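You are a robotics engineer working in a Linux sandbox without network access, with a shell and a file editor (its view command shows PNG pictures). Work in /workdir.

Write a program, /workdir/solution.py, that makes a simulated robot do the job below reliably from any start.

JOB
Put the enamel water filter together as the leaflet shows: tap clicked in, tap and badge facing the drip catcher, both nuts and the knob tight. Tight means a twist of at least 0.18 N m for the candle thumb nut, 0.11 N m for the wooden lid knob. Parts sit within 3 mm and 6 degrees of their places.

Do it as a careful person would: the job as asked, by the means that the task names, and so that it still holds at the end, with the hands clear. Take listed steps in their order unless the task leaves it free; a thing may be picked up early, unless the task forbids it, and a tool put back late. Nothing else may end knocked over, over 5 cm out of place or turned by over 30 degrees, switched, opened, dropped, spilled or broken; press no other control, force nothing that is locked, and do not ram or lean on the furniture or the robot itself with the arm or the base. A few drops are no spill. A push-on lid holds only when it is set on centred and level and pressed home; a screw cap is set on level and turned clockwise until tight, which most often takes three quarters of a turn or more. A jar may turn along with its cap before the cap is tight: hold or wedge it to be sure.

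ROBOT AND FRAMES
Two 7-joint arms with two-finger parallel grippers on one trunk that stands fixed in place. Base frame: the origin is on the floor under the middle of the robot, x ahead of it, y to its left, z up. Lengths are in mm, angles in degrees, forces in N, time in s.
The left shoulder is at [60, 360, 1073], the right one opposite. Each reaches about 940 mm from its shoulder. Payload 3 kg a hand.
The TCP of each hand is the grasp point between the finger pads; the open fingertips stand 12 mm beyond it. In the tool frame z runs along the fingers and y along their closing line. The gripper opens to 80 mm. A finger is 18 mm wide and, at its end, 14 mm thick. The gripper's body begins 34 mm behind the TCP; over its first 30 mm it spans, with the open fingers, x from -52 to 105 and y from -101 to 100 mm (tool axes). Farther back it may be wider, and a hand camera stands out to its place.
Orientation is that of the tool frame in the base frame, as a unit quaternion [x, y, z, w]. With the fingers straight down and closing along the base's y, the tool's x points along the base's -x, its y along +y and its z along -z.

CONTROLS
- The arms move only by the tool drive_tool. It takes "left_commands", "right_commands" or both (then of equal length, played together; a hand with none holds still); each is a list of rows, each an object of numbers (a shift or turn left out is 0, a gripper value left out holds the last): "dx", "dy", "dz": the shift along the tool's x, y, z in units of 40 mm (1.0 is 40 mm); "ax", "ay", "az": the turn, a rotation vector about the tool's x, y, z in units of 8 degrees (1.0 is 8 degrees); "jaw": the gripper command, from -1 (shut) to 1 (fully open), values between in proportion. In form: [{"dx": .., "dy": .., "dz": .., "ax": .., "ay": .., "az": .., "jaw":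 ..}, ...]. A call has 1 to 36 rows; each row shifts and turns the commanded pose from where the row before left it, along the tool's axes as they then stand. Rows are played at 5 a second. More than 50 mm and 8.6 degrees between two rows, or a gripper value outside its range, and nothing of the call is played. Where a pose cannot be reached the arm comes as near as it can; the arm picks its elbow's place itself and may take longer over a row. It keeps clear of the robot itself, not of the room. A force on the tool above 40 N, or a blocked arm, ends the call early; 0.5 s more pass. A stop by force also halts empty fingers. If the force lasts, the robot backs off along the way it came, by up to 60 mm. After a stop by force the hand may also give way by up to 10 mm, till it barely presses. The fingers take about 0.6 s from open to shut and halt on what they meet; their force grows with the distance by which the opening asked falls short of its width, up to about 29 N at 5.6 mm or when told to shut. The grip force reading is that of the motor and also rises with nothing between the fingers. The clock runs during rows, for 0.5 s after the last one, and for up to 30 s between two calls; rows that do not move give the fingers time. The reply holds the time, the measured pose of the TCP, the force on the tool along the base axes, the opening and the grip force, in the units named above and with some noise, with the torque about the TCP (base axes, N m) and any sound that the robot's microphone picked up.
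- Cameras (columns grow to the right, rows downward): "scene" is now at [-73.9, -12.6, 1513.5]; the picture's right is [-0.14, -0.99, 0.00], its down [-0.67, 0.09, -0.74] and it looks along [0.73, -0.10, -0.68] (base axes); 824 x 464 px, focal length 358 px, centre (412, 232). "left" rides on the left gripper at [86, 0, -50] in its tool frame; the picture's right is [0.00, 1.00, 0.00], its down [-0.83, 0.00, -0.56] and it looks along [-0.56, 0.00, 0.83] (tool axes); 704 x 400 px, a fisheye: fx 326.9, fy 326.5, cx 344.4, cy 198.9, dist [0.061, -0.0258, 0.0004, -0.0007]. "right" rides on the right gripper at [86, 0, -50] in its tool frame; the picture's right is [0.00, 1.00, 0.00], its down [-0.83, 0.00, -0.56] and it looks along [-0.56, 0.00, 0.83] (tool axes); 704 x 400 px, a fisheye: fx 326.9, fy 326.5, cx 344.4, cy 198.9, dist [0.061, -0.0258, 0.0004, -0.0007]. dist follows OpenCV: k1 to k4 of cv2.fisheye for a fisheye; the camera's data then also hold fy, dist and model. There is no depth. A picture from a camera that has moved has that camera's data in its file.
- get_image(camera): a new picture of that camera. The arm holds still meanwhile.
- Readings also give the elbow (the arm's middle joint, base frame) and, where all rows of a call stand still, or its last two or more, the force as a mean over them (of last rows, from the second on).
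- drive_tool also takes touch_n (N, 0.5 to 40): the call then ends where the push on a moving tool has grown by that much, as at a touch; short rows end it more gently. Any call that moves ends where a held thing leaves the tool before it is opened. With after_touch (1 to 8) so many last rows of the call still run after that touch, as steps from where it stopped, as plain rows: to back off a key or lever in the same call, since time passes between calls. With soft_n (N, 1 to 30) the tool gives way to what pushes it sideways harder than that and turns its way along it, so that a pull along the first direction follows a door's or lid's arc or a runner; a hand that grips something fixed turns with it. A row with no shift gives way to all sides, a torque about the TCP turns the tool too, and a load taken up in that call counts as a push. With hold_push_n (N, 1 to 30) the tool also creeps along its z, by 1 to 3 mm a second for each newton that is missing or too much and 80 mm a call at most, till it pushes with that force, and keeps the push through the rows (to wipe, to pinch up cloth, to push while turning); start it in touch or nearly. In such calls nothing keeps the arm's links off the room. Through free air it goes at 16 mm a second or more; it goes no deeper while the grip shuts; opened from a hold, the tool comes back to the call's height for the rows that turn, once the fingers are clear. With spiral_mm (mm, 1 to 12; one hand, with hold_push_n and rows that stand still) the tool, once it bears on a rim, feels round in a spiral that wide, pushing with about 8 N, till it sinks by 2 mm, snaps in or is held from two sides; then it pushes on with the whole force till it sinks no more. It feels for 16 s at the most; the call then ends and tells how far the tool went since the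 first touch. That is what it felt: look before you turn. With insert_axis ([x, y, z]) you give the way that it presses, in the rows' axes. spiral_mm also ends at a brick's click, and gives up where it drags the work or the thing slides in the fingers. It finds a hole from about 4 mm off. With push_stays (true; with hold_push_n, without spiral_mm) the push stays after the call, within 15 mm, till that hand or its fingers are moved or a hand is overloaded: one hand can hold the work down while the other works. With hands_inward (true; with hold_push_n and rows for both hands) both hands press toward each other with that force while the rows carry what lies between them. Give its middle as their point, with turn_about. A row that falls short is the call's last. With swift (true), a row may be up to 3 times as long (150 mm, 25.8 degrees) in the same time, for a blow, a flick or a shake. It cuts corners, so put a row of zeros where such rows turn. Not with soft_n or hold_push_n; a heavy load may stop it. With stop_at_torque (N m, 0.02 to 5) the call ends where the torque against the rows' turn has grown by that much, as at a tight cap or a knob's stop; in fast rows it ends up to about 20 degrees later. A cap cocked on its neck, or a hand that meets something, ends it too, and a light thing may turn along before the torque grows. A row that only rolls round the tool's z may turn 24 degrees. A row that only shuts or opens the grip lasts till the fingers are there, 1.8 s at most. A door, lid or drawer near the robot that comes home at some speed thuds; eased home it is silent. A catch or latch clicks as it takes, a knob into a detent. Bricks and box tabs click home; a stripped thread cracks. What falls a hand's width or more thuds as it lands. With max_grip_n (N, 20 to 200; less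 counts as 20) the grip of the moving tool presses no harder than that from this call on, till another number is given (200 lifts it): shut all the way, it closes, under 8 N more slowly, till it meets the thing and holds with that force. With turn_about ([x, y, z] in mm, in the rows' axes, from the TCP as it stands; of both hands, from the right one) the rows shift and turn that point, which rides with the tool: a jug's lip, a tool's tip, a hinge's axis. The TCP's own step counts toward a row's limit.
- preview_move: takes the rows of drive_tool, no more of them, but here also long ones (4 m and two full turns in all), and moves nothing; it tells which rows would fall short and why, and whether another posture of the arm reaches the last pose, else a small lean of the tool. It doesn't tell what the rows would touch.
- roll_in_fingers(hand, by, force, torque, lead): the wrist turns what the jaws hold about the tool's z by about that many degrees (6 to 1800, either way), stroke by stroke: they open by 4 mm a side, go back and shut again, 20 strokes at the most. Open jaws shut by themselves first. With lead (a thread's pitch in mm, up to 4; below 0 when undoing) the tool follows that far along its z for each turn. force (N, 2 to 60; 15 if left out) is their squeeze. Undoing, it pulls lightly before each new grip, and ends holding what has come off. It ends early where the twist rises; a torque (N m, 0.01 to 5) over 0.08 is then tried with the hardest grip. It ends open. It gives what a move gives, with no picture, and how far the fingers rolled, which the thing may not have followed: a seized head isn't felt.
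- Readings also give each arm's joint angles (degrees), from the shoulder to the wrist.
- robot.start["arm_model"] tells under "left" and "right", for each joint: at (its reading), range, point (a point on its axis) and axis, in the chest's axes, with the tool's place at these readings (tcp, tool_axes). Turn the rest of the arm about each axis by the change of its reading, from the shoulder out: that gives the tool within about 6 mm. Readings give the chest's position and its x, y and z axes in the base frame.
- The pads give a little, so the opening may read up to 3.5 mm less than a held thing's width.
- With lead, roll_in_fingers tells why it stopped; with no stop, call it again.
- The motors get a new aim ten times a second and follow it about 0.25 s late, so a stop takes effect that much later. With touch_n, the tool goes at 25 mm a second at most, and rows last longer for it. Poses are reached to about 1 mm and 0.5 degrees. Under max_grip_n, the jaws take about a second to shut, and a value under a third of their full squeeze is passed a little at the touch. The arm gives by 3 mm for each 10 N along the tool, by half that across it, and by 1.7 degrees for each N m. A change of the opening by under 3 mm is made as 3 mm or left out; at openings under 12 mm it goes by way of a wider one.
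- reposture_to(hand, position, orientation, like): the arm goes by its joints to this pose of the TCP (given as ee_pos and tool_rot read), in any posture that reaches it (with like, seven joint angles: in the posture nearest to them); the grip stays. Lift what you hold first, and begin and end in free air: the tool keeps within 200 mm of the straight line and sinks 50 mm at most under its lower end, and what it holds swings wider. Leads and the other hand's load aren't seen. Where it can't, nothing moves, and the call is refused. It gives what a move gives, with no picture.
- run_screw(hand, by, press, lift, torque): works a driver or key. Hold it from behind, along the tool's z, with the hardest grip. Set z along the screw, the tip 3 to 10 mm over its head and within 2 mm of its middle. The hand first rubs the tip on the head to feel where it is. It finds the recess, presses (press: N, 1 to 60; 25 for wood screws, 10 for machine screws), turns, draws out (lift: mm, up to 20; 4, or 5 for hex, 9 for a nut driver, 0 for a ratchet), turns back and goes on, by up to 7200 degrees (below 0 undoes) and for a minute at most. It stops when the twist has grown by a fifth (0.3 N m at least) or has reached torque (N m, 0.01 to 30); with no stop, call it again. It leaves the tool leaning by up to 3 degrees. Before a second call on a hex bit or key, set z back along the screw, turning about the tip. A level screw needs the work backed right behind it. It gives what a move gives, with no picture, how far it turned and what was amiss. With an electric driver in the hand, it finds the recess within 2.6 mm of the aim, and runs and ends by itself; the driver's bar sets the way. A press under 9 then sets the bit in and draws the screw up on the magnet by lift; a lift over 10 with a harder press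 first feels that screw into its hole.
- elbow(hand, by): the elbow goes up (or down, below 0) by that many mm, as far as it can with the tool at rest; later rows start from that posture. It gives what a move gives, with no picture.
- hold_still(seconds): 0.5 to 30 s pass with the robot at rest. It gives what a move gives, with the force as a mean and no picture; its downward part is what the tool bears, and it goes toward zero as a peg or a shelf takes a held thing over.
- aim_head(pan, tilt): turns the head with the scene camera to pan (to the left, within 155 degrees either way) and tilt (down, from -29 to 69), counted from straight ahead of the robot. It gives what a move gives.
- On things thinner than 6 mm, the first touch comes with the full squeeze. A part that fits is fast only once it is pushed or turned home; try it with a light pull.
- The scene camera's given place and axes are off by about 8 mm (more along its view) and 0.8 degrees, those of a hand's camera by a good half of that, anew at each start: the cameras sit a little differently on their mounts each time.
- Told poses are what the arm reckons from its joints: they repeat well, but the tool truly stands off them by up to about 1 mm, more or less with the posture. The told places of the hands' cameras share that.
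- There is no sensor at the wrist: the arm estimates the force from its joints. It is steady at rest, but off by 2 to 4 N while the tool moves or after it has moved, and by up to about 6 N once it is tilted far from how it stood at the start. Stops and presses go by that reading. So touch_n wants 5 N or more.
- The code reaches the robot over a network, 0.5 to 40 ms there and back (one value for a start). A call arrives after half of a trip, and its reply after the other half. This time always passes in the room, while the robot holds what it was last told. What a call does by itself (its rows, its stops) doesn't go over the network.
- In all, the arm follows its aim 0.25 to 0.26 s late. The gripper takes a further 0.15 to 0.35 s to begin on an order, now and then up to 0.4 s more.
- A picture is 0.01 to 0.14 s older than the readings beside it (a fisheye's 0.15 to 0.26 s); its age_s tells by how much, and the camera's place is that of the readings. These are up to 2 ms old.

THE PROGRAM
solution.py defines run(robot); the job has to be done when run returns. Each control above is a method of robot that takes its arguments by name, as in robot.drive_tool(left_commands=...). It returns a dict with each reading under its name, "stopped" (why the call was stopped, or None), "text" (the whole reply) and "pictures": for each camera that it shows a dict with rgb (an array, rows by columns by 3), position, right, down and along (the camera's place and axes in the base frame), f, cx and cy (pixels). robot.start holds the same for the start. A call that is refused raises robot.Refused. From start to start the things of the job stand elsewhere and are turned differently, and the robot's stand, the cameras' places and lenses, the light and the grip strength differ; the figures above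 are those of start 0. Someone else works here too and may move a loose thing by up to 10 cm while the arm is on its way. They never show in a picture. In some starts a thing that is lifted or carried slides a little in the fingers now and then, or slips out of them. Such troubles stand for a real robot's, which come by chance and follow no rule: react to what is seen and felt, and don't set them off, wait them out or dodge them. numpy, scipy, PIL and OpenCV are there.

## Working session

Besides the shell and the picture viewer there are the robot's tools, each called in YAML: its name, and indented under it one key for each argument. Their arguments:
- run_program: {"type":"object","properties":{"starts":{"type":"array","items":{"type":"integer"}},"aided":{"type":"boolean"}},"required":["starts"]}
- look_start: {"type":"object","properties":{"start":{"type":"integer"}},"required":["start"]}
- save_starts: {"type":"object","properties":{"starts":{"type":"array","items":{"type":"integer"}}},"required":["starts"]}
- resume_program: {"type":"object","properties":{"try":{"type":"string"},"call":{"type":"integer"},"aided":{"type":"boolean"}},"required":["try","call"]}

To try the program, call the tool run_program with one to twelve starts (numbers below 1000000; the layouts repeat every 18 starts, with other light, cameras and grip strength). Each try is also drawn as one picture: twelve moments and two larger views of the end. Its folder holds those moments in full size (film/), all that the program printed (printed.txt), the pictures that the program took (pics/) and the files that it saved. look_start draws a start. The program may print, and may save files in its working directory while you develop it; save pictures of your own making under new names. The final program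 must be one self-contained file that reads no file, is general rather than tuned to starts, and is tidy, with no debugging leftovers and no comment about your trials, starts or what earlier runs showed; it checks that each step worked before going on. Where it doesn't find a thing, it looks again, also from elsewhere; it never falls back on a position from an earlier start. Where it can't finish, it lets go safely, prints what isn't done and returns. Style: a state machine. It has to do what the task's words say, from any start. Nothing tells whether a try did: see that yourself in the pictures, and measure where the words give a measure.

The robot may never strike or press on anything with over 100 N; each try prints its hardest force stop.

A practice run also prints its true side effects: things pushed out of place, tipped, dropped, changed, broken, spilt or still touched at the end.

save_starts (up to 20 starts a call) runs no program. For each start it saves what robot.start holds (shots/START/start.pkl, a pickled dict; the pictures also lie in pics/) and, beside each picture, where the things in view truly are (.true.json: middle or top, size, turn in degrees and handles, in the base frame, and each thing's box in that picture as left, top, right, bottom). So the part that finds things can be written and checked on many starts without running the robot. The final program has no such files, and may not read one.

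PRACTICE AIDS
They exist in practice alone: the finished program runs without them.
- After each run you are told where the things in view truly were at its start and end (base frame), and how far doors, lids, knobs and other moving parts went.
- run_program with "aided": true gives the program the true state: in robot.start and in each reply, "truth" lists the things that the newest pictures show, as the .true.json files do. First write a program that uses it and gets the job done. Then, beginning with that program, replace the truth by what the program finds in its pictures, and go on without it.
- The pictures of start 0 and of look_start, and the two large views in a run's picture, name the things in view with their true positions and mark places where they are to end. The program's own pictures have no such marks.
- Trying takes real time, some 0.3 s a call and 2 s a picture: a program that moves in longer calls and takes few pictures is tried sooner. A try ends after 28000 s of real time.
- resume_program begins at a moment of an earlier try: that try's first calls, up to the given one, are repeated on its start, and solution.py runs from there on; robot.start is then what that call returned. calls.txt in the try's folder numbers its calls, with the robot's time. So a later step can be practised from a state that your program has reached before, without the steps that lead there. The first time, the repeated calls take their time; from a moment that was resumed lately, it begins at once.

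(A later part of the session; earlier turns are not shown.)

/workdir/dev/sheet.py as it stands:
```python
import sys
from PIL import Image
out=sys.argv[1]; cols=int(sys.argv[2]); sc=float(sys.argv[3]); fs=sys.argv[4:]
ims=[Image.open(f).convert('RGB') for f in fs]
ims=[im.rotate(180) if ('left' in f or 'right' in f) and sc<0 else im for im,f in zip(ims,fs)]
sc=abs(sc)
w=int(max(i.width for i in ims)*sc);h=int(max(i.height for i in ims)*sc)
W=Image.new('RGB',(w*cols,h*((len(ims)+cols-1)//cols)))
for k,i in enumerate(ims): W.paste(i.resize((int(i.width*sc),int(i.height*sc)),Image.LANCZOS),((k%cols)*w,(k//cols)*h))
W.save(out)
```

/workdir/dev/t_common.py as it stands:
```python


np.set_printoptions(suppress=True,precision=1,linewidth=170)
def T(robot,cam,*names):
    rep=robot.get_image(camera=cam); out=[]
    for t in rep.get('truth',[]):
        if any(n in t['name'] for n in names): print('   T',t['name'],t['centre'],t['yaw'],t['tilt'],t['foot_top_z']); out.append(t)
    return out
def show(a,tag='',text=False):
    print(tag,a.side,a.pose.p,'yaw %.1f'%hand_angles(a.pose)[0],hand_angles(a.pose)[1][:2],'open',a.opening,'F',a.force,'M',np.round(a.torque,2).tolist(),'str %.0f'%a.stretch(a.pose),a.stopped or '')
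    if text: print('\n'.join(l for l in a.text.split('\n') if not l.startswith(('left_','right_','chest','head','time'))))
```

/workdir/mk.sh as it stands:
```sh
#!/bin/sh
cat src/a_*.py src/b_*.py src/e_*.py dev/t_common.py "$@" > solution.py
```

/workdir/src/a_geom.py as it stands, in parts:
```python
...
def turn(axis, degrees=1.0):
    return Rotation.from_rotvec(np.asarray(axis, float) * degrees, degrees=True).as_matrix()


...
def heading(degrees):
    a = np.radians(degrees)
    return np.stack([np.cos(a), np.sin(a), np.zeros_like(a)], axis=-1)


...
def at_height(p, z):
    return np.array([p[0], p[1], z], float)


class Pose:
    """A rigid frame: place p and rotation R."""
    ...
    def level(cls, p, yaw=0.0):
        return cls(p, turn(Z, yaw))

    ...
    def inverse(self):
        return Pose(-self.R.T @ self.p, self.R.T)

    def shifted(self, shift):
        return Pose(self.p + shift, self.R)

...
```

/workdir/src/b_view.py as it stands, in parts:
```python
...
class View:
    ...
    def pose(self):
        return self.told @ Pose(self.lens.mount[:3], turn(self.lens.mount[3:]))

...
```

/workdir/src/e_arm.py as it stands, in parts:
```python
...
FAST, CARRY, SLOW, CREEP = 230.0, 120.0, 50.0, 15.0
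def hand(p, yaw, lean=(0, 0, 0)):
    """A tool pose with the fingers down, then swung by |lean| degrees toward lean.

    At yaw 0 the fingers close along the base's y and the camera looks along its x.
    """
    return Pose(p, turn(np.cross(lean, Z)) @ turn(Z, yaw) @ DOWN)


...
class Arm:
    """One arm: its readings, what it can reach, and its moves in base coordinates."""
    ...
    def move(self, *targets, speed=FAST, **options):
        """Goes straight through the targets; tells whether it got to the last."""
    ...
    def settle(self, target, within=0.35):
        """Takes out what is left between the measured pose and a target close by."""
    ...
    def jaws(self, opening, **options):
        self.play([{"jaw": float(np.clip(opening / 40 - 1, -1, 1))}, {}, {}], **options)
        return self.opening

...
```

```bash
cd /workdir; cat > dev/t2.py <<'E'
def P(t,dyaw=90): return Pose.level(at_height(t['centre'],t['foot_top_z'][0]),t['yaw']+dyaw)
def run(robot):
    L,R=Arm(robot,'left'),Arm(robot,'right')
    S=Pose.level([671,-44,730],2)
    L.jaws(70)
    for k in range(2):
        if k==0: L.move(hand([610,161,900],-18))
        C=P(T(robot,'left','catcher')[0])
        g=hand(C([0,30,25]),C.yaw-90)
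        L.move(g.shifted(Z*50))
    C=P(T(robot,'left','catcher')[0]); g=hand(C([0,30,25]),C.yaw-90); L.move(g.shifted(Z*30))
    L.move(g,speed=CREEP,touch_n=8); L.settle(g); show(L,'at')
    L.jaws(0); show(L,'grip')
    L.move(g.shifted(Z*70),speed=CARRY); T(robot,'left','catcher'); show(L,'lift')
    held=g.inverse()@C
    goal=S@Pose([-101-25,0,12],turn(Y,-8))@Pose([25,0,0])
    g=goal@held.inverse()
    L.move(g.shifted(Z*70),speed=CARRY); T(robot,'left','catcher'); L.settle(g.shifted(Z*70))
    L.move(g.shifted(Z*15),speed=SLOW,touch_n=8); T(robot,'left','catcher'); show(L,'low')
    L.move(g.shifted(-Z*3),speed=5,touch_n=5); show(L,'touch',True); print('want',g.p); T(robot,'left','catcher')
    L.jaws(55); show(L,'rel',True);T(robot,'left','catcher')
    L.move(L.aim.shifted(Z*80),speed=SLOW); T(robot,'left','catcher','stand')
    L.move(hand(S([-140,0,150]),0)); T(robot,'left','catcher','stand')
    L.move(hand(S([-170,0,100]),0,X*20)); T(robot,'left','catcher','stand')
    # tank
    L.move(hand([560,-44,950],0)); L.jaws(36)
    L.move(hand([700,218,950],0)); K=P(T(robot,'left','tank')[0])
    for k in range(2):
        g=hand(K([-83.5,0,100]),K.yaw-90); g=hand(K.p+[-83.5,0,100],-90)
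        L.move(g.shifted(Z*50)); K=P(T(robot,'left','tank')[0])
    L.move(g,speed=CREEP,touch_n=8); show(L,'at'); L.jaws(0); show(L,'grip')
    L.move(g.shifted(Z*100),speed=SLOW); show(L,'lift'); T(robot,'left','tank')
    held=g.inverse()@K
    g=S@Pose([42,0,66])@held.inverse()
    L.move(g.shifted(Z*34),speed=CARRY); L.settle(g.shifted(Z*34)); show(L,'over'); T(robot,'left','tank')
    L.move(g.shifted(Z*14),speed=SLOW); T(robot,'left','tank')
    L.move(g.shifted(-Z*4),speed=5,touch_n=10); show(L,'touch',True); print('want',g.p); T(robot,'left','tank')
    L.jaws(30); show(L,'rel'); L.move(L.aim.shifted(Z*60),speed=SLOW); T(robot,'left','tank','stand')
    L.move(hand(S([-200,0,220]),0)); T(robot,'left','tank','stand')
    L.move(hand(S([-150,0,110]),0,X*30)); T(robot,'left','tank','stand')
    L.move(hand(S([-200,0,220]),0))
E
./mk.sh dev/t2.py
```

```text
(no output)
```

resume_program:
  try: "runs/008_start3"
  call: 19
  aided: true

```text
start 3: the program ran to its end; ended at 102 s after 61 calls; force stops 1, the hardest at 40 N; side effects: none; picture: runs/009_start3/film.png
truly, at the start (base frame, mm): oak filter stand middle [749.0, -21.0, 767.0], turned -86.0 degrees; drip catcher middle [644.0, 161.0, 741.0], turned -108.0 degrees; enamel tank middle [867.0, 218.0, 790.0], turned -79.0 degrees; enamel top chamber middle [886.0, -240.0, 790.0], turned -1.0 degrees; candle seal middle [680.0, -347.0, 735.0], turned 58.0 degrees; filter candle middle [733.0, -210.0, 766.0], turned -129.0 degrees; candle seal middle [753.0, -481.0, 735.0], turned 164.0 degrees; filter candle middle [592.0, -249.0, 766.0], turned 36.0 degrees; enamel lid middle [799.0, 433.0, 755.0], turned 178.0 degrees; push-in tap middle [682.0, 292.0, 772.0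], turned -95.0 degrees; candle thumb nut middle [619.0, -171.0, 737.0], turned -117.0 degrees; candle thumb nut middle [626.0, -448.0, 737.0], turned 77.0 degrees; wooden lid knob middle [755.0, -311.0, 741.0], turned 12.0 degrees; tap rest middle [674.0, 293.0, 742.0], turned -95.0 degrees
truly, at the end (base frame, mm): oak filter stand middle [671.0, -44.0, 767.0], turned -88.0 degrees; drip catcher middle [567.0, -48.0, 755.0], turned -88.0 degrees; enamel tank middle [879.0, 221.0, 790.0], turned -84.0 degrees; enamel top chamber middle [886.0, -240.0, 790.0], turned -1.0 degrees; candle seal middle [680.0, -347.0, 735.0], turned 58.0 degrees; filter candle middle [733.0, -210.0, 766.0], turned -129.0 degrees; candle seal middle [753.0, -481.0, 735.0], turned 164.0 degrees; filter candle middle [592.0, -249.0, 766.0], turned 36.0 degrees; enamel lid middle [799.0, 433.0, 755.0], turned 178.0 degrees; push-in tap middle [682.0, 292.0, 772.0], turned -95.0 degrees; candle thumb nut middle [619.0, -171.0, 737.0], turned -117.0 degrees; candle thumb nut middle [626.0, -448.0, 737.0], turned 77.0 degrees; wooden lid knob middle [755.0, -311.0, 741.0], turned 12.0 degrees
e row's line, as far along as the tool got
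want [565.3 -17.7 770.2]
   T drip catcher [570.0, -48.0, 758.0] -87.0 8 [744.0, 773.0]
rel left [566.  -18.1 771.9] yaw -88.0 [ 7.9 -0.1] open 55.2 F [0.1 2.  1.3] M [-0.15, 0.15, -0.01] str 532 
left joints allow a turn about the tool's z of: [200.0, -200.0]
stops so far: 1, the hardest at 40 N
   T drip catcher [567.0, -48.0, 755.0] -88.0 0 [744.0, 766.0]
   T oak filter stand [671.0, -44.0, 767.0] -88.0 0 [730.0, 804.0]
   T drip catcher [567.0, -48.0, 755.0] -88.0 0 [744.0, 766.0]
   T oak filter stand [671.0, -44.0, 767.0] -88.0 0 [730.0, 804.0]
   T drip catcher [567.0, -48.0, 755.0] -88.0 0 [744.0, 766.0]
   T oak filter stand [671.0, -44.0, 767.0] -88.0 0 [730.0, 804.0]
   T drip catcher [567.0, -48.0, 755.0] -88.0 0 [744.0, 766.0]
   T enamel tank [879.0, 222.0, 790.0] -79.0 0 [730.0, 850.0]
   T enamel tank [879.0, 222.0, 790.0] -79.0 0 [730.0, 850.0]
   T enamel tank [879.0, 222.0, 790.0] -79.0 0 [730.0, 850.0]
at left [795.5 221.9 831.7] yaw -90.2 [-0.2  0.4] open 36.2 F [-0.5  1.7  1.6] M [-0.01, -0.07, 0.07] str 662 
grip left [795.6 222.2 831.8] yaw -89.7 [-0.1  0.4] open 3.4 F [0.5 3.  1.7] M [-0.03, -0.05, 0.14] str 662 
lift left [795.5 221.5 932.4] yaw -90.2 [0.  0.2] open 0.0 F [-0.8  0.6 -1.1] M [0.14, 0.0, -0.1] str 664 stopped in row 11 (left hand): the held thing left the tool; the commanded pose is now the measured one
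   T enamel tank [879.0, 221.0, 790.0] -84.0 0 [730.0, 850.0]
over left [630.6 -29.5 930.3] yaw -98.9 [ 0.2 -0. ] open 0.0 F [-0.7  2.1 -0.4] M [-0.08, 0.15, -0.11] str 606 
   T enamel tank [879.0, 221.0, 790.0] -84.0 0 [730.0, 850.0]
   T enamel tank [879.0, 221.0, 790.0] -84.0 0 [730.0, 850.0]
touch left [630.2 -29.4 891.7] yaw -98.9 [-0.4 -0. ] open 0.0 F [0.3 1.  0.2] M [-0.04, 0.17, 0.12] str 604 
left joints allow a turn about the tool's z of: [170.0, -210.0]
stops so far: 1, the hardest at 40 N
want [630.5 -29.5 896. ]
   T enamel tank [879.0, 221.0, 790.0] -84.0 0 [730.0, 850.0]
rel left [630.2 -29.4 891.7] yaw -98.9 [-0.4 -0. ] open 30.0 F [0.3 1.  0.2] M [-0.05, 0.18, 0.11] str 604 
   T oak filter stand [671.0, -44.0, 767.0] -88.0 0 [730.0, 804.0]
   T enamel tank [879.0, 221.0, 790.0] -84.0 0 [730.0, 850.0]
   T oak filter stand [671.0, -44.0, 767.0] -88.0 0 [730.0, 804.0]
   T enamel tank [879.0, 221.0, 790.0] -84.0 0 [730.0, 850.0]
   T oak filter stand [671.0, -44.0, 767.0] -88.0 0 [730.0, 804.0]
   T enamel tank [879.0, 221.0, 790.0] -84.0 0 [730.0, 850.0]
```

```bash
cd /workdir; head -22 runs/009_start3/printed.txt; cat runs/009_start3/calls.txt | tr '\n' ';'; ls runs/009_start3/pics | grep png | tr '\n' ' '
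```

```text
   T drip catcher [644.0, 161.0, 741.0] -108.0 0 [730.0, 752.0]
   T drip catcher [685.0, 193.0, 741.0] -109.0 0 [730.0, 752.0]
   T drip catcher [685.0, 193.0, 741.0] -109.0 0 [730.0, 752.0]
at left [695.2 220.8 755.1] yaw -108.8 [-0.2  0.3] open 70.3 F [-0.7  0.6 -0.7] M [0.01, -0.07, 0.05] str 574 
grip left [694.8 220.9 754.9] yaw -108.8 [-0.2 -0.3] open 49.2 F [-0.9  1.  -0.1] M [0.01, 0.03, 0.06] str 573 
   T drip catcher [686.0, 193.0, 811.0] -108.0 0 [800.0, 822.0]
lift left [694.7 221.4 824.8] yaw -108.8 [-0.2 -0.1] open 49.2 F [ 0.2  1.4 -0.8] M [0.01, 0.06, -0.06] str 564 
   T drip catcher [569.0, -48.0, 826.0] -87.0 8 [811.0, 841.0]
   T drip catcher [569.0, -48.0, 771.0] -87.0 8 [757.0, 786.0]
low left [565.2 -18.  785. ] yaw -88.0 [ 7.9 -0.1] open 49.2 F [-0.3  2.2  0. ] M [-0.18, 0.04, 0.08] str 529 
touch left [566.  -18.1 771.9] yaw -88.0 [ 7.9 -0.1] open 49.2 F [-0.2  2.2  1.4] M [-0.13, 0.18, -0.02] str 532 stopped in row 17 (left hand): the force on the tool changed by as much as was asked; the commanded pose now lies on the row's line, as far along as the tool got
left joints allow a turn about the tool's z of: [200.0, -200.0]
stops so far: 1, the hardest at 40 N
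stopped in row 17 (left hand): the force on the tool changed by as much as was asked; the commanded pose now lies on the row's line, as far along as the tool got
want [565.3 -17.7 770.2]
   T drip catcher [570.0, -48.0, 758.0] -87.0 8 [744.0, 773.0]
rel left [566.  -18.1 771.9] yaw -88.0 [ 7.9 -0.1] open 55.2 F [0.1 2.  1.3] M [-0.15, 0.15, -0.01] str 532 
left joints allow a turn about the tool's z of: [200.0, -200.0]
stops so far: 1, the hardest at 40 N
   T drip catcher [567.0, -48.0, 755.0] -88.0 0 [744.0, 766.0]
   T oak filter stand [671.0, -44.0, 767.0] -88.0 0 [730.0, 804.0]
   T drip catcher [567.0, -48.0, 755.0] -88.0 0 [744.0, 766.0]
1 1.6 s drive_tool;2 3.1 s drive_tool;3 5.2 s drive_tool;4 6.3 s drive_tool;5 6.3 s get_image;6 7.4 s drive_tool;7 7.5 s get_image;8 8.4 s drive_tool;9 11.7 s drive_tool;10 12.6 s drive_tool;11 18.5 s drive_tool;12 18.5 s get_image;13 20.1 s drive_tool;14 20.1 s get_image;15 21.8 s drive_tool;16 21.8 s get_image;17 23.4 s drive_tool;18 24.7 s drive_tool;19 24.7 s get_image;20 26.2 s drive_tool;21 28.1 s drive_tool;22 28.1 s get_image;23 31.3 s drive_tool;24 31.3 s get_image;25 32.4 s drive_tool;26 32.5 s get_image;27 33.4 s drive_tool;28 36.1 s drive_tool;29 37.0 s drive_tool;30 38.0 s drive_tool;31 38.9 s drive_tool;32 39.8 s drive_tool;33 41.3 s drive_tool;34 42.6 s drive_tool;35 42.7 s get_image;36 45.8 s drive_tool;37 45.8 s get_image;38 46.8 s drive_tool;39 47.7 s drive_tool;40 48.6 s drive_tool;41 49.5 s drive_tool;42 52.5 s drive_tool;43 52.5 s get_image;44 56.4 s drive_tool;45 56.4 s get_image;46 57.9 s drive_tool;47 58.0 s get_image;48 60.3 s drive_tool;49 60.3 s get_image;50 63.5 s drive_tool;51 63.5 s get_image;52 64.8 s drive_tool;53 64.8 s get_image;54 66.2 s drive_tool;55 67.7 s drive_tool;56 70.0 s drive_tool;57 70.0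 s get_image;58 73.1 s drive_tool;59 73.2 s get_image;60 74.1 s drive_tool;61 74.1 s get_image;62 78.2 s drive_tool;63 79.8 s drive_tool;64 82.2 s drive_tool;65 82.3 s get_image;66 85.6 s drive_tool;67 86.5 s drive_tool;68 86.5 s get_image;69 87.7 s drive_tool;70 87.7 s get_image;71 92.0 s drive_tool;72 92.1 s get_image;73 93.6 s drive_tool;74 95.5 s drive_tool;75 95.5 s get_image;76 98.9 s drive_tool;77 98.9 s get_image;78 100.4 s drive_tool;79 100.5 s get_image;80 102.0 s drive_tool;024_left.png 027_left.png 030_left.png 032_left.png 043_left.png 045_left.png 052_left.png 055_left.png 057_left.png 059_left.png 062_left.png 064_left.png 069_left.png 071_left.png 073_left.png 078_left.png 082_left.png 084_left.png 087_left.png 090_left.png 093_left.png 095_left.png 
```

```bash
cd /workdir; ls runs/009_start3/film; python dev/sheet.py pics/o.png 3 -0.9 runs/009_start3/pics/{043,055,057,062,064,073,078}_left.png runs/005_start1/pics/0*left.png; ls runs/005_start1/pics | grep png; cat runs/005_start1/printed.txt | tail -30
```

```text
00_0s.png
01_5s.png
02_18s.png
03_25s.png
04_37s.png
05_43s.png
06_56s.png
07_63s.png
08_78s.png
09_86s.png
10_99s.png
11_102s.png
000_left.png
000_right.png
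000_scene.png
004_left.png
006_left.png
010_left.png
013_left.png
016_right.png
019_right.png
035_left.png
chest position: [-0.2, 0.1, 1073.0]
chest axes: [[1.0, 0.0, 0.0002], [0.0, 1.0, 0.0], [-0.0002, 0.0, 1.0]]
head pan, tilt: [1.9, 44.1]
stopped in row 3 (left hand): the force on the tool changed by as much as was asked; the commanded pose now lies on the row's line, as far along as the tool got
left go [739.5  37.4 792. ] -> [740.   38.2 791.1] angerr 0.2 [17.5, 58.6, 11.4, 70.2, -12.5, 52.3, 34.4] [-1.8, -0.7, -0.6]
left go [670.   38.2 791.1] -> [671.3  39.7 791.9] angerr 0.1 [17.5, 47.1, 11.7, 91.9, -12.9, 42.2, 38.4] [1.1, 0.8, 0.2]
time: 51.0
left_ee_pos: [671.3, 39.7, 791.9]
left_tool_rot: [-0.028, 1.0, 0.001, 0.001]
left_ft_force: [1.1, 0.8, 0.2]
left_ft_torque: [-0.26, 0.09, 0.0]
left_opening: 0.0
left_gripper_force: 17.4
left_joint angles: [17.5, 47.1, 11.7, 91.9, -12.9, 42.2, 38.4]
left_elbow: [327.9, 257.9, 1228.8]
right_ee_pos: [499.5, -300.5, 999.6]
right_tool_rot: [0.001, 1.0, 0.002, 0.001]
right_ft_force: [0.1, -0.1, -0.9]
right_ft_torque: [-0.08, -0.03, 0.11]
right_opening: 80.0
right_gripper_force: 0.0
right_joint angles: [-4.2, -12.6, 11.8, 143.9, 3.7, 48.4, 5.0]
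right_elbow: [70.9, -344.1, 1399.0]
left joints allow a turn about the tool's z of: [270.0, -110.0]
chest position: [-0.0, 0.1, 1073.0]
chest axes: [[1.0, 0.0, 0.0], [0.0, 1.0, 0.0], [0.0, 0.0, 1.0]]
head pan, tilt: [1.9, 44.1]
left go [676.3  39.7 891.9] -> [675.9  40.4 892.5] angerr 0.1 [16.3, 37.6, 13.2, 92.1, -10.4, 51.4, 36.7] [0.8, -0.1, -1.1]
   T oak filter stand [788.0, 105.0, 767.0] -86.0 0 [730.0, 804.0]
   T enamel tank [819.0, 308.0, 790.0] -106.0 0 [730.0, 850.0]
```

View /workdir/pics/o.png

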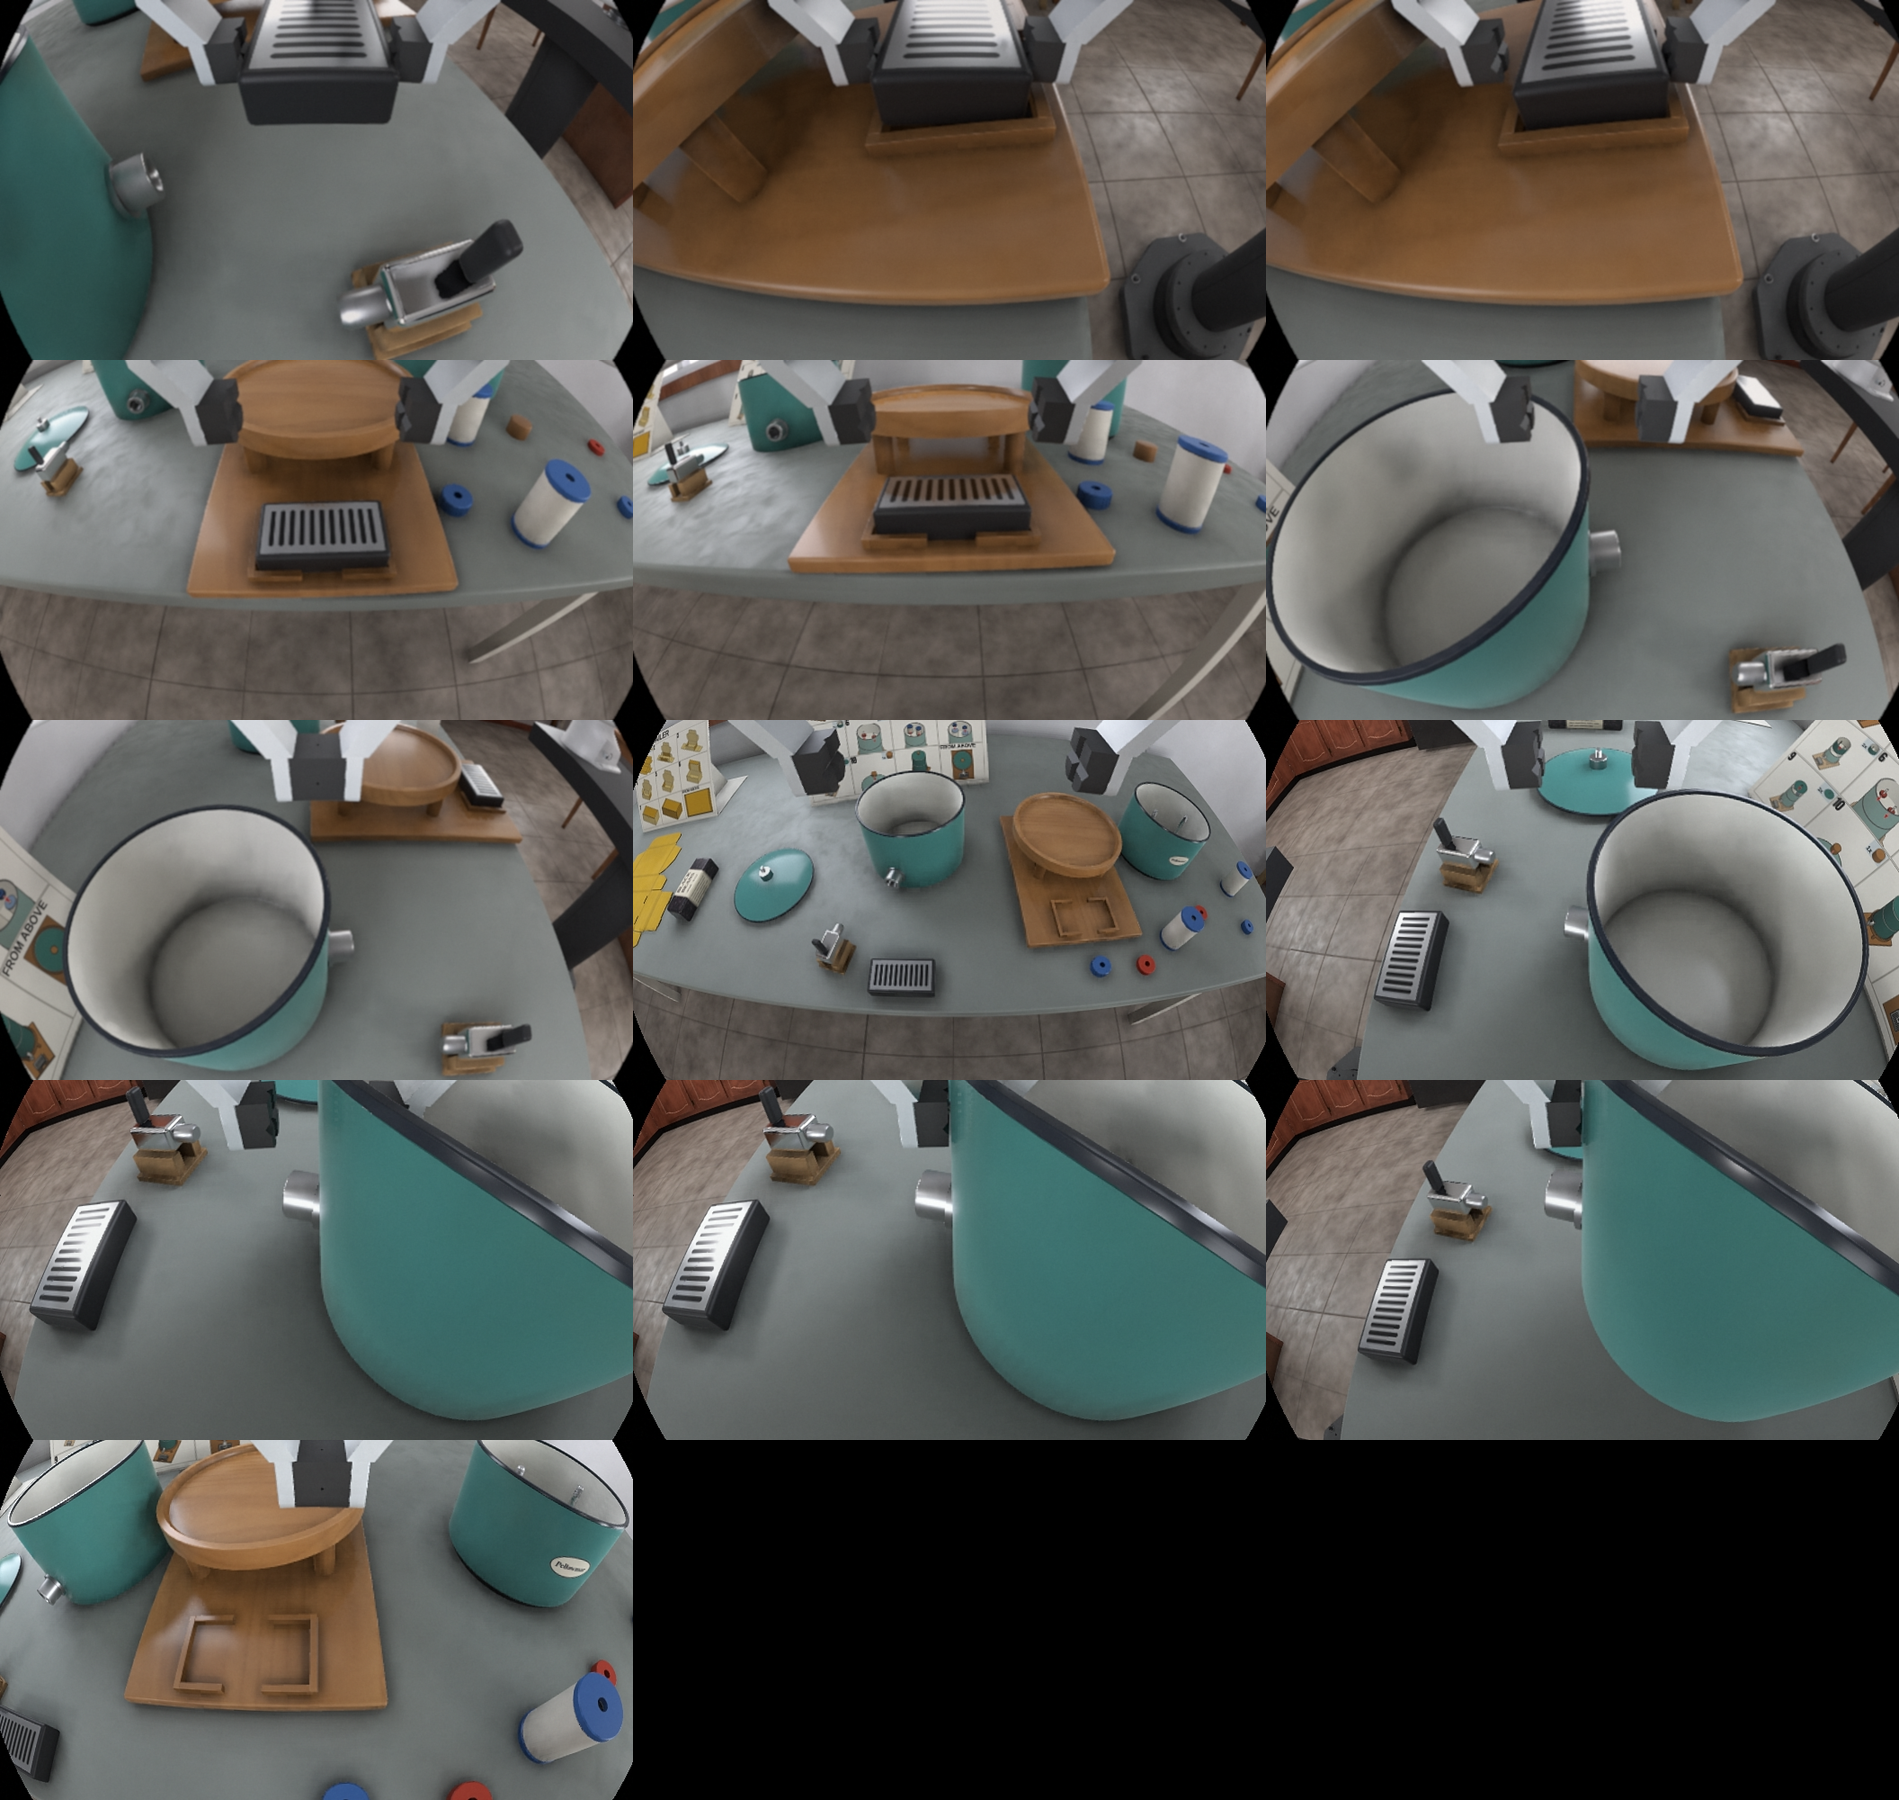

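```bash
cd /workdir; cat > dev/t3.py <<'E'
def P(t,dyaw=90): return Pose.level(at_height(t['centre'],t['foot_top_z'][0]),t['yaw']+dyaw)
def run(robot):
    L,R=Arm(robot,'left'),Arm(robot,'right')
    print(robot.start['left_gripper_force'])
    for k in range(10):
        L.move(L.aim.shifted(Z*(5 if k<4 else 15)),speed=SLOW); show(L,'lift'); T(robot,'left','tank')
        if L.opening<1: break
    L.jaws(36)
    K=P(T(robot,'left','tank')[0])
    g=hand(K.p+[-83.5,0,96],-90); L.move(hand(at_height(g.p,max(900,L.pose.p[2])),-90));L.move(g.shifted(Z*45)); L.move(g,speed=CREEP,touch_n=8);L.jaws(0); show(L,'grip')
    for k in range(10):
        L.move(L.aim.shifted(Z*(5 if k<4 else 15)),speed=SLOW); show(L,'lift'); T(robot,'left','tank')
        if L.opening<1: break
E
./mk.sh dev/t3.py
```

```text
(no output)
```

resume_program:
  try: "runs/009_start3"
  call: 63
  aided: true

```text
start 3: the program ran to its end; ended at 111 s after 46 calls; force stops 1, the hardest at 40 N; side effects: wf tank is still touched; picture: runs/010_start3/film.png
truly, at the start (base frame, mm): oak filter stand middle [749.0, -21.0, 767.0], turned -86.0 degrees; drip catcher middle [644.0, 161.0, 741.0], turned -108.0 degrees; enamel tank middle [867.0, 218.0, 790.0], turned -79.0 degrees; enamel top chamber middle [886.0, -240.0, 790.0], turned -1.0 degrees; candle seal middle [680.0, -347.0, 735.0], turned 58.0 degrees; filter candle middle [733.0, -210.0, 766.0], turned -129.0 degrees; candle seal middle [753.0, -481.0, 735.0], turned 164.0 degrees; filter candle middle [592.0, -249.0, 766.0], turned 36.0 degrees; enamel lid middle [799.0, 433.0, 755.0], turned 178.0 degrees; push-in tap middle [682.0, 292.0, 772.0], turned -95.0 degrees; candle thumb nut middle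 [619.0, -171.0, 737.0], turned -117.0 degrees; candle thumb nut middle [626.0, -448.0, 737.0], turned 77.0 degrees; wooden lid knob middle [755.0, -311.0, 741.0], turned 12.0 degrees; tap rest middle [674.0, 293.0, 742.0], turned -95.0 degrees
truly, at the end (base frame, mm): oak filter stand middle [671.0, -44.0, 767.0], turned -88.0 degrees; drip catcher middle [712.0, 225.0, 741.0], turned -104.0 degrees; enamel tank middle [874.0, 218.0, 897.0], turned -82.0 degrees; enamel top chamber middle [886.0, -240.0, 790.0], turned -1.0 degrees; candle seal middle [680.0, -347.0, 735.0], turned 58.0 degrees; filter candle middle [733.0, -210.0, 766.0], turned -129.0 degrees; candle seal middle [753.0, -481.0, 735.0], turned 164.0 degrees; filter candle middle [592.0, -249.0, 766.0], turned 36.0 degrees; enamel lid middle [799.0, 433.0, 755.0], turned 178.0 degrees; push-in tap middle [682.0, 297.0, 772.0], turned -86.0 degrees; candle thumb nut middle [619.0, -171.0, 737.0], turned -117.0 degrees; candle thumb nut middle [626.0, -448.0, 737.0], turned 77.0 degrees; wooden lid knob middle [755.0, -311.0, 741.0], turned 12.0 degrees; tap rest middle [674.0, 293.0, 742.0], turned -95.0 degrees; leaflet middle [1154.0, 361.0, 863.0], turned -104.0 degrees
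04, 0.39, -0.24] str 661 
   T enamel tank [878.0, 220.0, 853.0] -81.0 2 [790.0, 915.0]
lift left [794.9 222.7 906.2] yaw -90.0 [-0.2  0. ] open 3.6 F [-2.   0.5 -6.4] M [0.03, 0.25, -0.18] str 661 
   T enamel tank [877.0, 221.0, 867.0] -81.0 2 [805.0, 930.0]
lift left [795.  222.7 921.5] yaw -90.0 [-0.2  0. ] open 3.6 F [-0.1  2.1 -6.7] M [-0.03, 0.44, -0.03] str 663 
   T enamel tank [878.0, 221.0, 883.0] -81.0 2 [820.0, 945.0]
lift left [794.8 222.5 936.3] yaw -90.0 [-0.2  0. ] open 3.6 F [-0.6  1.6 -6.7] M [-0.15, 0.51, -0.14] str 664 
   T enamel tank [877.0, 220.0, 897.0] -81.0 2 [835.0, 960.0]
   T enamel tank [875.0, 220.0, 790.0] -80.0 0 [730.0, 850.0]
grip left [790.9 219.8 826.2] yaw -89.7 [0. 0.] open 3.1 F [ 0.8  2.5 -0.8] M [0.02, -0.11, 0.15] str 657 
lift left [790.7 219.3 829.4] yaw -89.8 [-0.7  0.1] open 3.1 F [-0.8  0.6 -5.3] M [0.16, 0.23, 0.11] str 660 
   T enamel tank [874.0, 218.0, 792.0] -81.0 1 [730.0, 853.0]
lift left [791.  219.6 833.9] yaw -90.0 [-1.  0.] open 3.4 F [-0.2  0.1 -5.4] M [0.2, 0.5, 0.02] str 661 
   T enamel tank [873.0, 217.0, 795.0] -82.0 2 [732.0, 858.0]
lift left [790.5 219.9 840.3] yaw -90.0 [-0.6 -0.1] open 3.4 F [ 0.  1. -7.] M [0.15, 0.51, -0.03] str 658 
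   T enamel tank [873.0, 218.0, 802.0] -82.0 2 [739.0, 864.0]
lift left [790.8 219.9 845.4] yaw -90.0 [-0.3 -0.2] open 3.4 F [-0.6  2.1 -5.8] M [-0.08, 0.37, -0.16] str 657 
   T enamel tank [873.0, 218.0, 807.0] -82.0 2 [745.0, 869.0]
lift left [790.8 219.9 860.7] yaw -90.0 [-0.3 -0.2] open 3.4 F [-1.5  0.3 -6.5] M [0.15, 0.22, -0.11] str 657 
   T enamel tank [873.0, 218.0, 822.0] -82.0 2 [759.0, 884.0]
lift left [791.5 220.1 875.6] yaw -90.0 [-0.3 -0.2] open 3.4 F [-0.8  1.6 -6.9] M [0.14, 0.45, -0.14] str 658 
   T enamel tank [874.0, 218.0, 837.0] -82.0 2 [774.0, 899.0]
lift left [791.4 220.3 890.9] yaw -90.0 [-0.3 -0.2] open 3.4 F [-1.7  1.1 -6.7] M [0.06, 0.34, -0.08] str 658 
   T enamel tank [874.0, 218.0, 852.0] -82.0 2 [790.0, 915.0]
lift left [791.4 219.8 905.5] yaw -90.0 [-0.3 -0.2] open 3.4 F [ 0.1  0.1 -6.4] M [0.24, 0.55, -0.07] str 659 
   T enamel tank [874.0, 217.0, 867.0] -82.0 2 [804.0, 929.0]
lift left [791.1 219.9 920.6] yaw -90.0 [-0.3 -0.2] open 3.4 F [-1.3  0.2 -6.1] M [0.12, 0.38, -0.07] str 660 
   T enamel tank [874.0, 217.0, 882.0] -82.0 2 [819.0, 945.0]
lift left [790.9 220.  935.6] yaw -90.0 [-0.3 -0.2] open 3.4 F [-1.1  2.2 -6.3] M [-0.1, 0.39, -0.07] str 661 
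   T enamel tank [874.0, 218.0, 897.0] -82.0 2 [834.0, 960.0]
```

```bash
cd /workdir; cat > dev/t4.py <<'E'
def P(t,dyaw=90): return Pose.level(at_height(t['centre'],t['foot_top_z'][0]),t['yaw']+dyaw)
def run(robot):
    L,R=Arm(robot,'left'),Arm(robot,'right')
    S=Pose.level([671,-44,730],2)
    L.move(L.aim.shifted(Z*105),speed=SLOW); show(L,'lift'); t=T(robot,'left','tank')[0]
    K=Pose.level(np.array(t['centre'])-Z*60+[-2,0,0],t['yaw']+90)
    held=L.aim.inverse()@K
    g=S@Pose([42,0,66])@held.inverse()
    L.move(g.shifted(Z*36),speed=CARRY); L.settle(g.shifted(Z*36)); show(L,'over'); T(robot,'left','tank')
    L.move(g.shifted(Z*16),speed=SLOW); T(robot,'left','tank')
    L.move(g.shifted(-Z*6),speed=5,touch_n=10); show(L,'touch',True); print('want',g.p); T(robot,'left','tank')
    L.jaws(30); show(L,'rel'); L.move(L.aim.shifted(Z*60),speed=SLOW); T(robot,'left','tank','stand')
    L.move(hand(S([-200,0,220]),0)); T(robot,'left','tank','stand')
    L.move(hand(S([-150,0,110]),0,X*30)); K=P(T(robot,'left','tank')[0])
    L.move(hand(S([-200,0,220]),0))
    L.jaws(50)
    L.move(hand([620,292,900],0))
    for k in range(3):
        t=T(robot,'left','push-in tap')[0]; A=Pose.level(at_height(t['centre'],730),t['yaw']+90)
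        g=hand(A([-12,0,42]),A.yaw,heading(A.yaw)*30)
        L.move(g@Pose([0,0,-55]))
    L.move(g,speed=8,touch_n=6); show(L,'at tap',True); T(robot,'left','tap')
    L.jaws(0); show(L,'grip'); T(robot,'left','tap')
    L.move(g.shifted(Z*100),speed=SLOW); show(L,'lift'); t=T(robot,'left','push-in tap')[0]
    held=g.inverse()@A@Pose([32,0,34])
    M=K@Pose([-103.6,0,34.5])
    g=M@held.inverse()
    print('mouth',M.p,'g',g.p)
    L.move(g.shifted(-M.R[:,0]*40+Z*20),speed=CARRY); T(robot,'left','tap','tank')
    L.move(g.shifted(-M.R[:,0]*20),speed=SLOW); T(robot,'left','tap','tank')
    L.move(g.shifted(-M.R[:,0]*6),speed=SLOW); L.settle(L.aim); T(robot,'left','tap','tank'); show(L,'front')
E
./mk.sh dev/t4.py
```

```text
(no output)
```

resume_program:
  try: "runs/009_start3"
  call: 63
  aided: true

```text
start 3: the program ran to its end; ended at 134 s after 40 calls; force stops 0; side effects: wf tap is still touched; picture: runs/011_start3/film.png
truly, at the start (base frame, mm): oak filter stand middle [749.0, -21.0, 767.0], turned -86.0 degrees; drip catcher middle [644.0, 161.0, 741.0], turned -108.0 degrees; enamel tank middle [867.0, 218.0, 790.0], turned -79.0 degrees; enamel top chamber middle [886.0, -240.0, 790.0], turned -1.0 degrees; candle seal middle [680.0, -347.0, 735.0], turned 58.0 degrees; filter candle middle [733.0, -210.0, 766.0], turned -129.0 degrees; candle seal middle [753.0, -481.0, 735.0], turned 164.0 degrees; filter candle middle [592.0, -249.0, 766.0], turned 36.0 degrees; enamel lid middle [799.0, 433.0, 755.0], turned 178.0 degrees; push-in tap middle [682.0, 292.0, 772.0], turned -95.0 degrees; candle thumb nut middle [619.0, -171.0, 737.0], turned -117.0 degrees; candle thumb nut middle [626.0, -448.0, 737.0],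 turned 77.0 degrees; wooden lid knob middle [755.0, -311.0, 741.0], turned 12.0 degrees; tap rest middle [674.0, 293.0, 742.0], turned -95.0 degrees
truly, at the end (base frame, mm): oak filter stand middle [671.0, -44.0, 767.0], turned -88.0 degrees; drip catcher middle [712.0, 225.0, 741.0], turned -104.0 degrees; enamel tank middle [715.0, -43.0, 856.0], turned -88.0 degrees; enamel top chamber middle [886.0, -240.0, 790.0], turned -1.0 degrees; candle seal middle [680.0, -347.0, 735.0], turned 58.0 degrees; filter candle middle [733.0, -210.0, 766.0], turned -129.0 degrees; candle seal middle [753.0, -481.0, 735.0], turned 164.0 degrees; filter candle middle [592.0, -249.0, 766.0], turned 36.0 degrees; enamel lid middle [799.0, 433.0, 755.0], turned 178.0 degrees; push-in tap middle [573.0, -48.0, 838.0], turned -88.0 degrees; candle thumb nut middle [619.0, -171.0, 737.0], turned -117.0 degrees; candle thumb nut middle [626.0, -448.0, 737.0], turned 77.0 degrees; wooden lid knob middle [755.0, -311.0, 741.0], turned 12.0 degrees; tap rest middle [674.0, 293.0, 742.0], turned -95.0 degrees
ng as the tool got
want [633.5 -30.2 895.7]
   T enamel tank [715.0, -43.0, 856.0] -88.0 0 [796.0, 916.0]
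rel left [632.1 -31.2 892.6] yaw -97.0 [ 0.4 -0.1] open 30.5 F [-0.8  2.2  0.3] M [0.02, -0.16, -0.13] str 604 
   T oak filter stand [671.0, -44.0, 767.0] -88.0 0 [730.0, 804.0]
   T enamel tank [715.0, -43.0, 856.0] -88.0 0 [796.0, 916.0]
   T oak filter stand [671.0, -44.0, 767.0] -88.0 0 [730.0, 804.0]
   T enamel tank [715.0, -43.0, 856.0] -88.0 0 [796.0, 916.0]
   T enamel tank [715.0, -43.0, 856.0] -88.0 0 [796.0, 916.0]
   T push-in tap [682.0, 297.0, 772.0] -86.0 90 [739.0, 805.0]
   T push-in tap [682.0, 297.0, 772.0] -86.0 90 [739.0, 805.0]
   T push-in tap [682.0, 297.0, 772.0] -86.0 90 [739.0, 805.0]
at tap left [670.8 296.1 771.8] yaw 4.0 [29.8  2.1] open 50.4 F [0.5 2.7 0.5] M [-0.15, -0.03, -0.1] str 466 stopped in row 36 (left hand): the force on the tool changed by as much as was asked; the commanded pose now lies on the row's line, as far along as the tool got
left joints allow a turn about the tool's z of: [310.0, -190.0]
stops so far: 1, the hardest at 40 N
stopped in row 36 (left hand): the force on the tool changed by as much as was asked; the commanded pose now lies on the row's line, as far along as the tool got
   T push-in tap [683.0, 297.0, 772.0] -86.0 90 [739.0, 805.0]
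   T tap rest [674.0, 293.0, 742.0] -95.0 0 [730.0, 754.0]
grip left [670.8 296.1 771.9] yaw 4.0 [29.8  2.1] open 23.8 F [0.6 2.6 0.4] M [-0.15, -0.02, -0.09] str 466 
   T push-in tap [683.0, 297.0, 772.0] -86.0 90 [739.0, 805.0]
   T tap rest [674.0, 293.0, 742.0] -95.0 0 [730.0, 754.0]
lift left [670.2 296.6 872. ] yaw 4.0 [29.8  2.1] open 23.8 F [-0.1  2.5 -0.7] M [-0.09, -0.23, -0.26] str 440 
   T push-in tap [682.0, 297.0, 872.0] -86.0 90 [839.0, 905.0]
mouth [611.5 -46.6 830.5] g [567.5 -48.2 838.5]
   T enamel tank [715.0, -43.0, 856.0] -88.0 0 [796.0, 916.0]
   T push-in tap [539.0, -49.0, 858.0] -88.0 90 [825.0, 891.0]
   T tap rest [674.0, 293.0, 742.0] -95.0 0 [730.0, 754.0]
   T enamel tank [715.0, -43.0, 856.0] -88.0 0 [796.0, 916.0]
   T push-in tap [559.0, -48.0, 838.0] -88.0 90 [805.0, 871.0]
   T tap rest [674.0, 293.0, 742.0] -95.0 0 [730.0, 754.0]
   T enamel tank [715.0, -43.0, 856.0] -88.0 0 [796.0, 916.0]
   T push-in tap [573.0, -48.0, 838.0] -88.0 90 [805.0, 872.0]
   T tap rest [674.0, 293.0, 742.0] -95.0 0 [730.0, 754.0]
front left [561.5 -48.6 838.4] yaw 1.8 [30.1  1. ] open 23.8 F [-0.6  2.  -0.8] M [0.0, -0.19, -0.26] str 497
```

```bash
cd /workdir; head -9 runs/011_start3/printed.txt;  tail -3 runs/011_start3/calls.txt; ls runs/011_start3/pics | grep png | tr '\n' ' '; python dev/sheet.py pics/o.png 3 -0.95 $(ls runs/011_start3/pics/*left.png | tail -14 | sed -n '1,2p;4p;7,14p') runs/011_start3/film/11*.png
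```

```text
lift left [795.3 222.3 930.7] yaw -90.0 [-0.2  0. ] open 3.6 F [-1.3  1.  -5.6] M [-0.12, 0.39, -0.07] str 664 
   T enamel tank [878.0, 220.0, 892.0] -81.0 1 [829.0, 954.0]
over left [633.5 -30.3 931.9] yaw -97.0 [ 0.2 -0.2] open 3.6 F [-1.1  0.6 -5.2] M [0.16, 0.4, -0.09] str 608 
   T enamel tank [716.0, -42.0, 893.0] -88.0 1 [831.0, 955.0]
   T enamel tank [716.0, -42.0, 874.0] -88.0 1 [812.0, 936.0]
touch left [631.8 -30.9 892.9] yaw -97.0 [ 0.4 -0.1] open 3.4 F [ 0.   2.  -3.6] M [0.0, 0.27, -0.02] str 604 stopped in row 23 (left hand): the force on the tool changed by as much as was asked; the commanded pose now lies on the row's line, as far along as the tool got
left joints allow a turn about the tool's z of: [170.0, -200.0]
stops so far: 1, the hardest at 40 N
stopped in row 23 (left hand): the force on the tool changed by as much as was asked; the commanded pose now lies on the row's line, as far along as the tool got
101 132.6 s get_image
102 133.7 s drive_tool
103 133.7 s get_image
081_left.png 088_left.png 090_left.png 093_left.png 096_left.png 099_left.png 101_left.png 106_left.png 108_left.png 110_left.png 114_left.png 116_left.png 118_left.png 121_left.png 123_left.png 125_left.png 
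```

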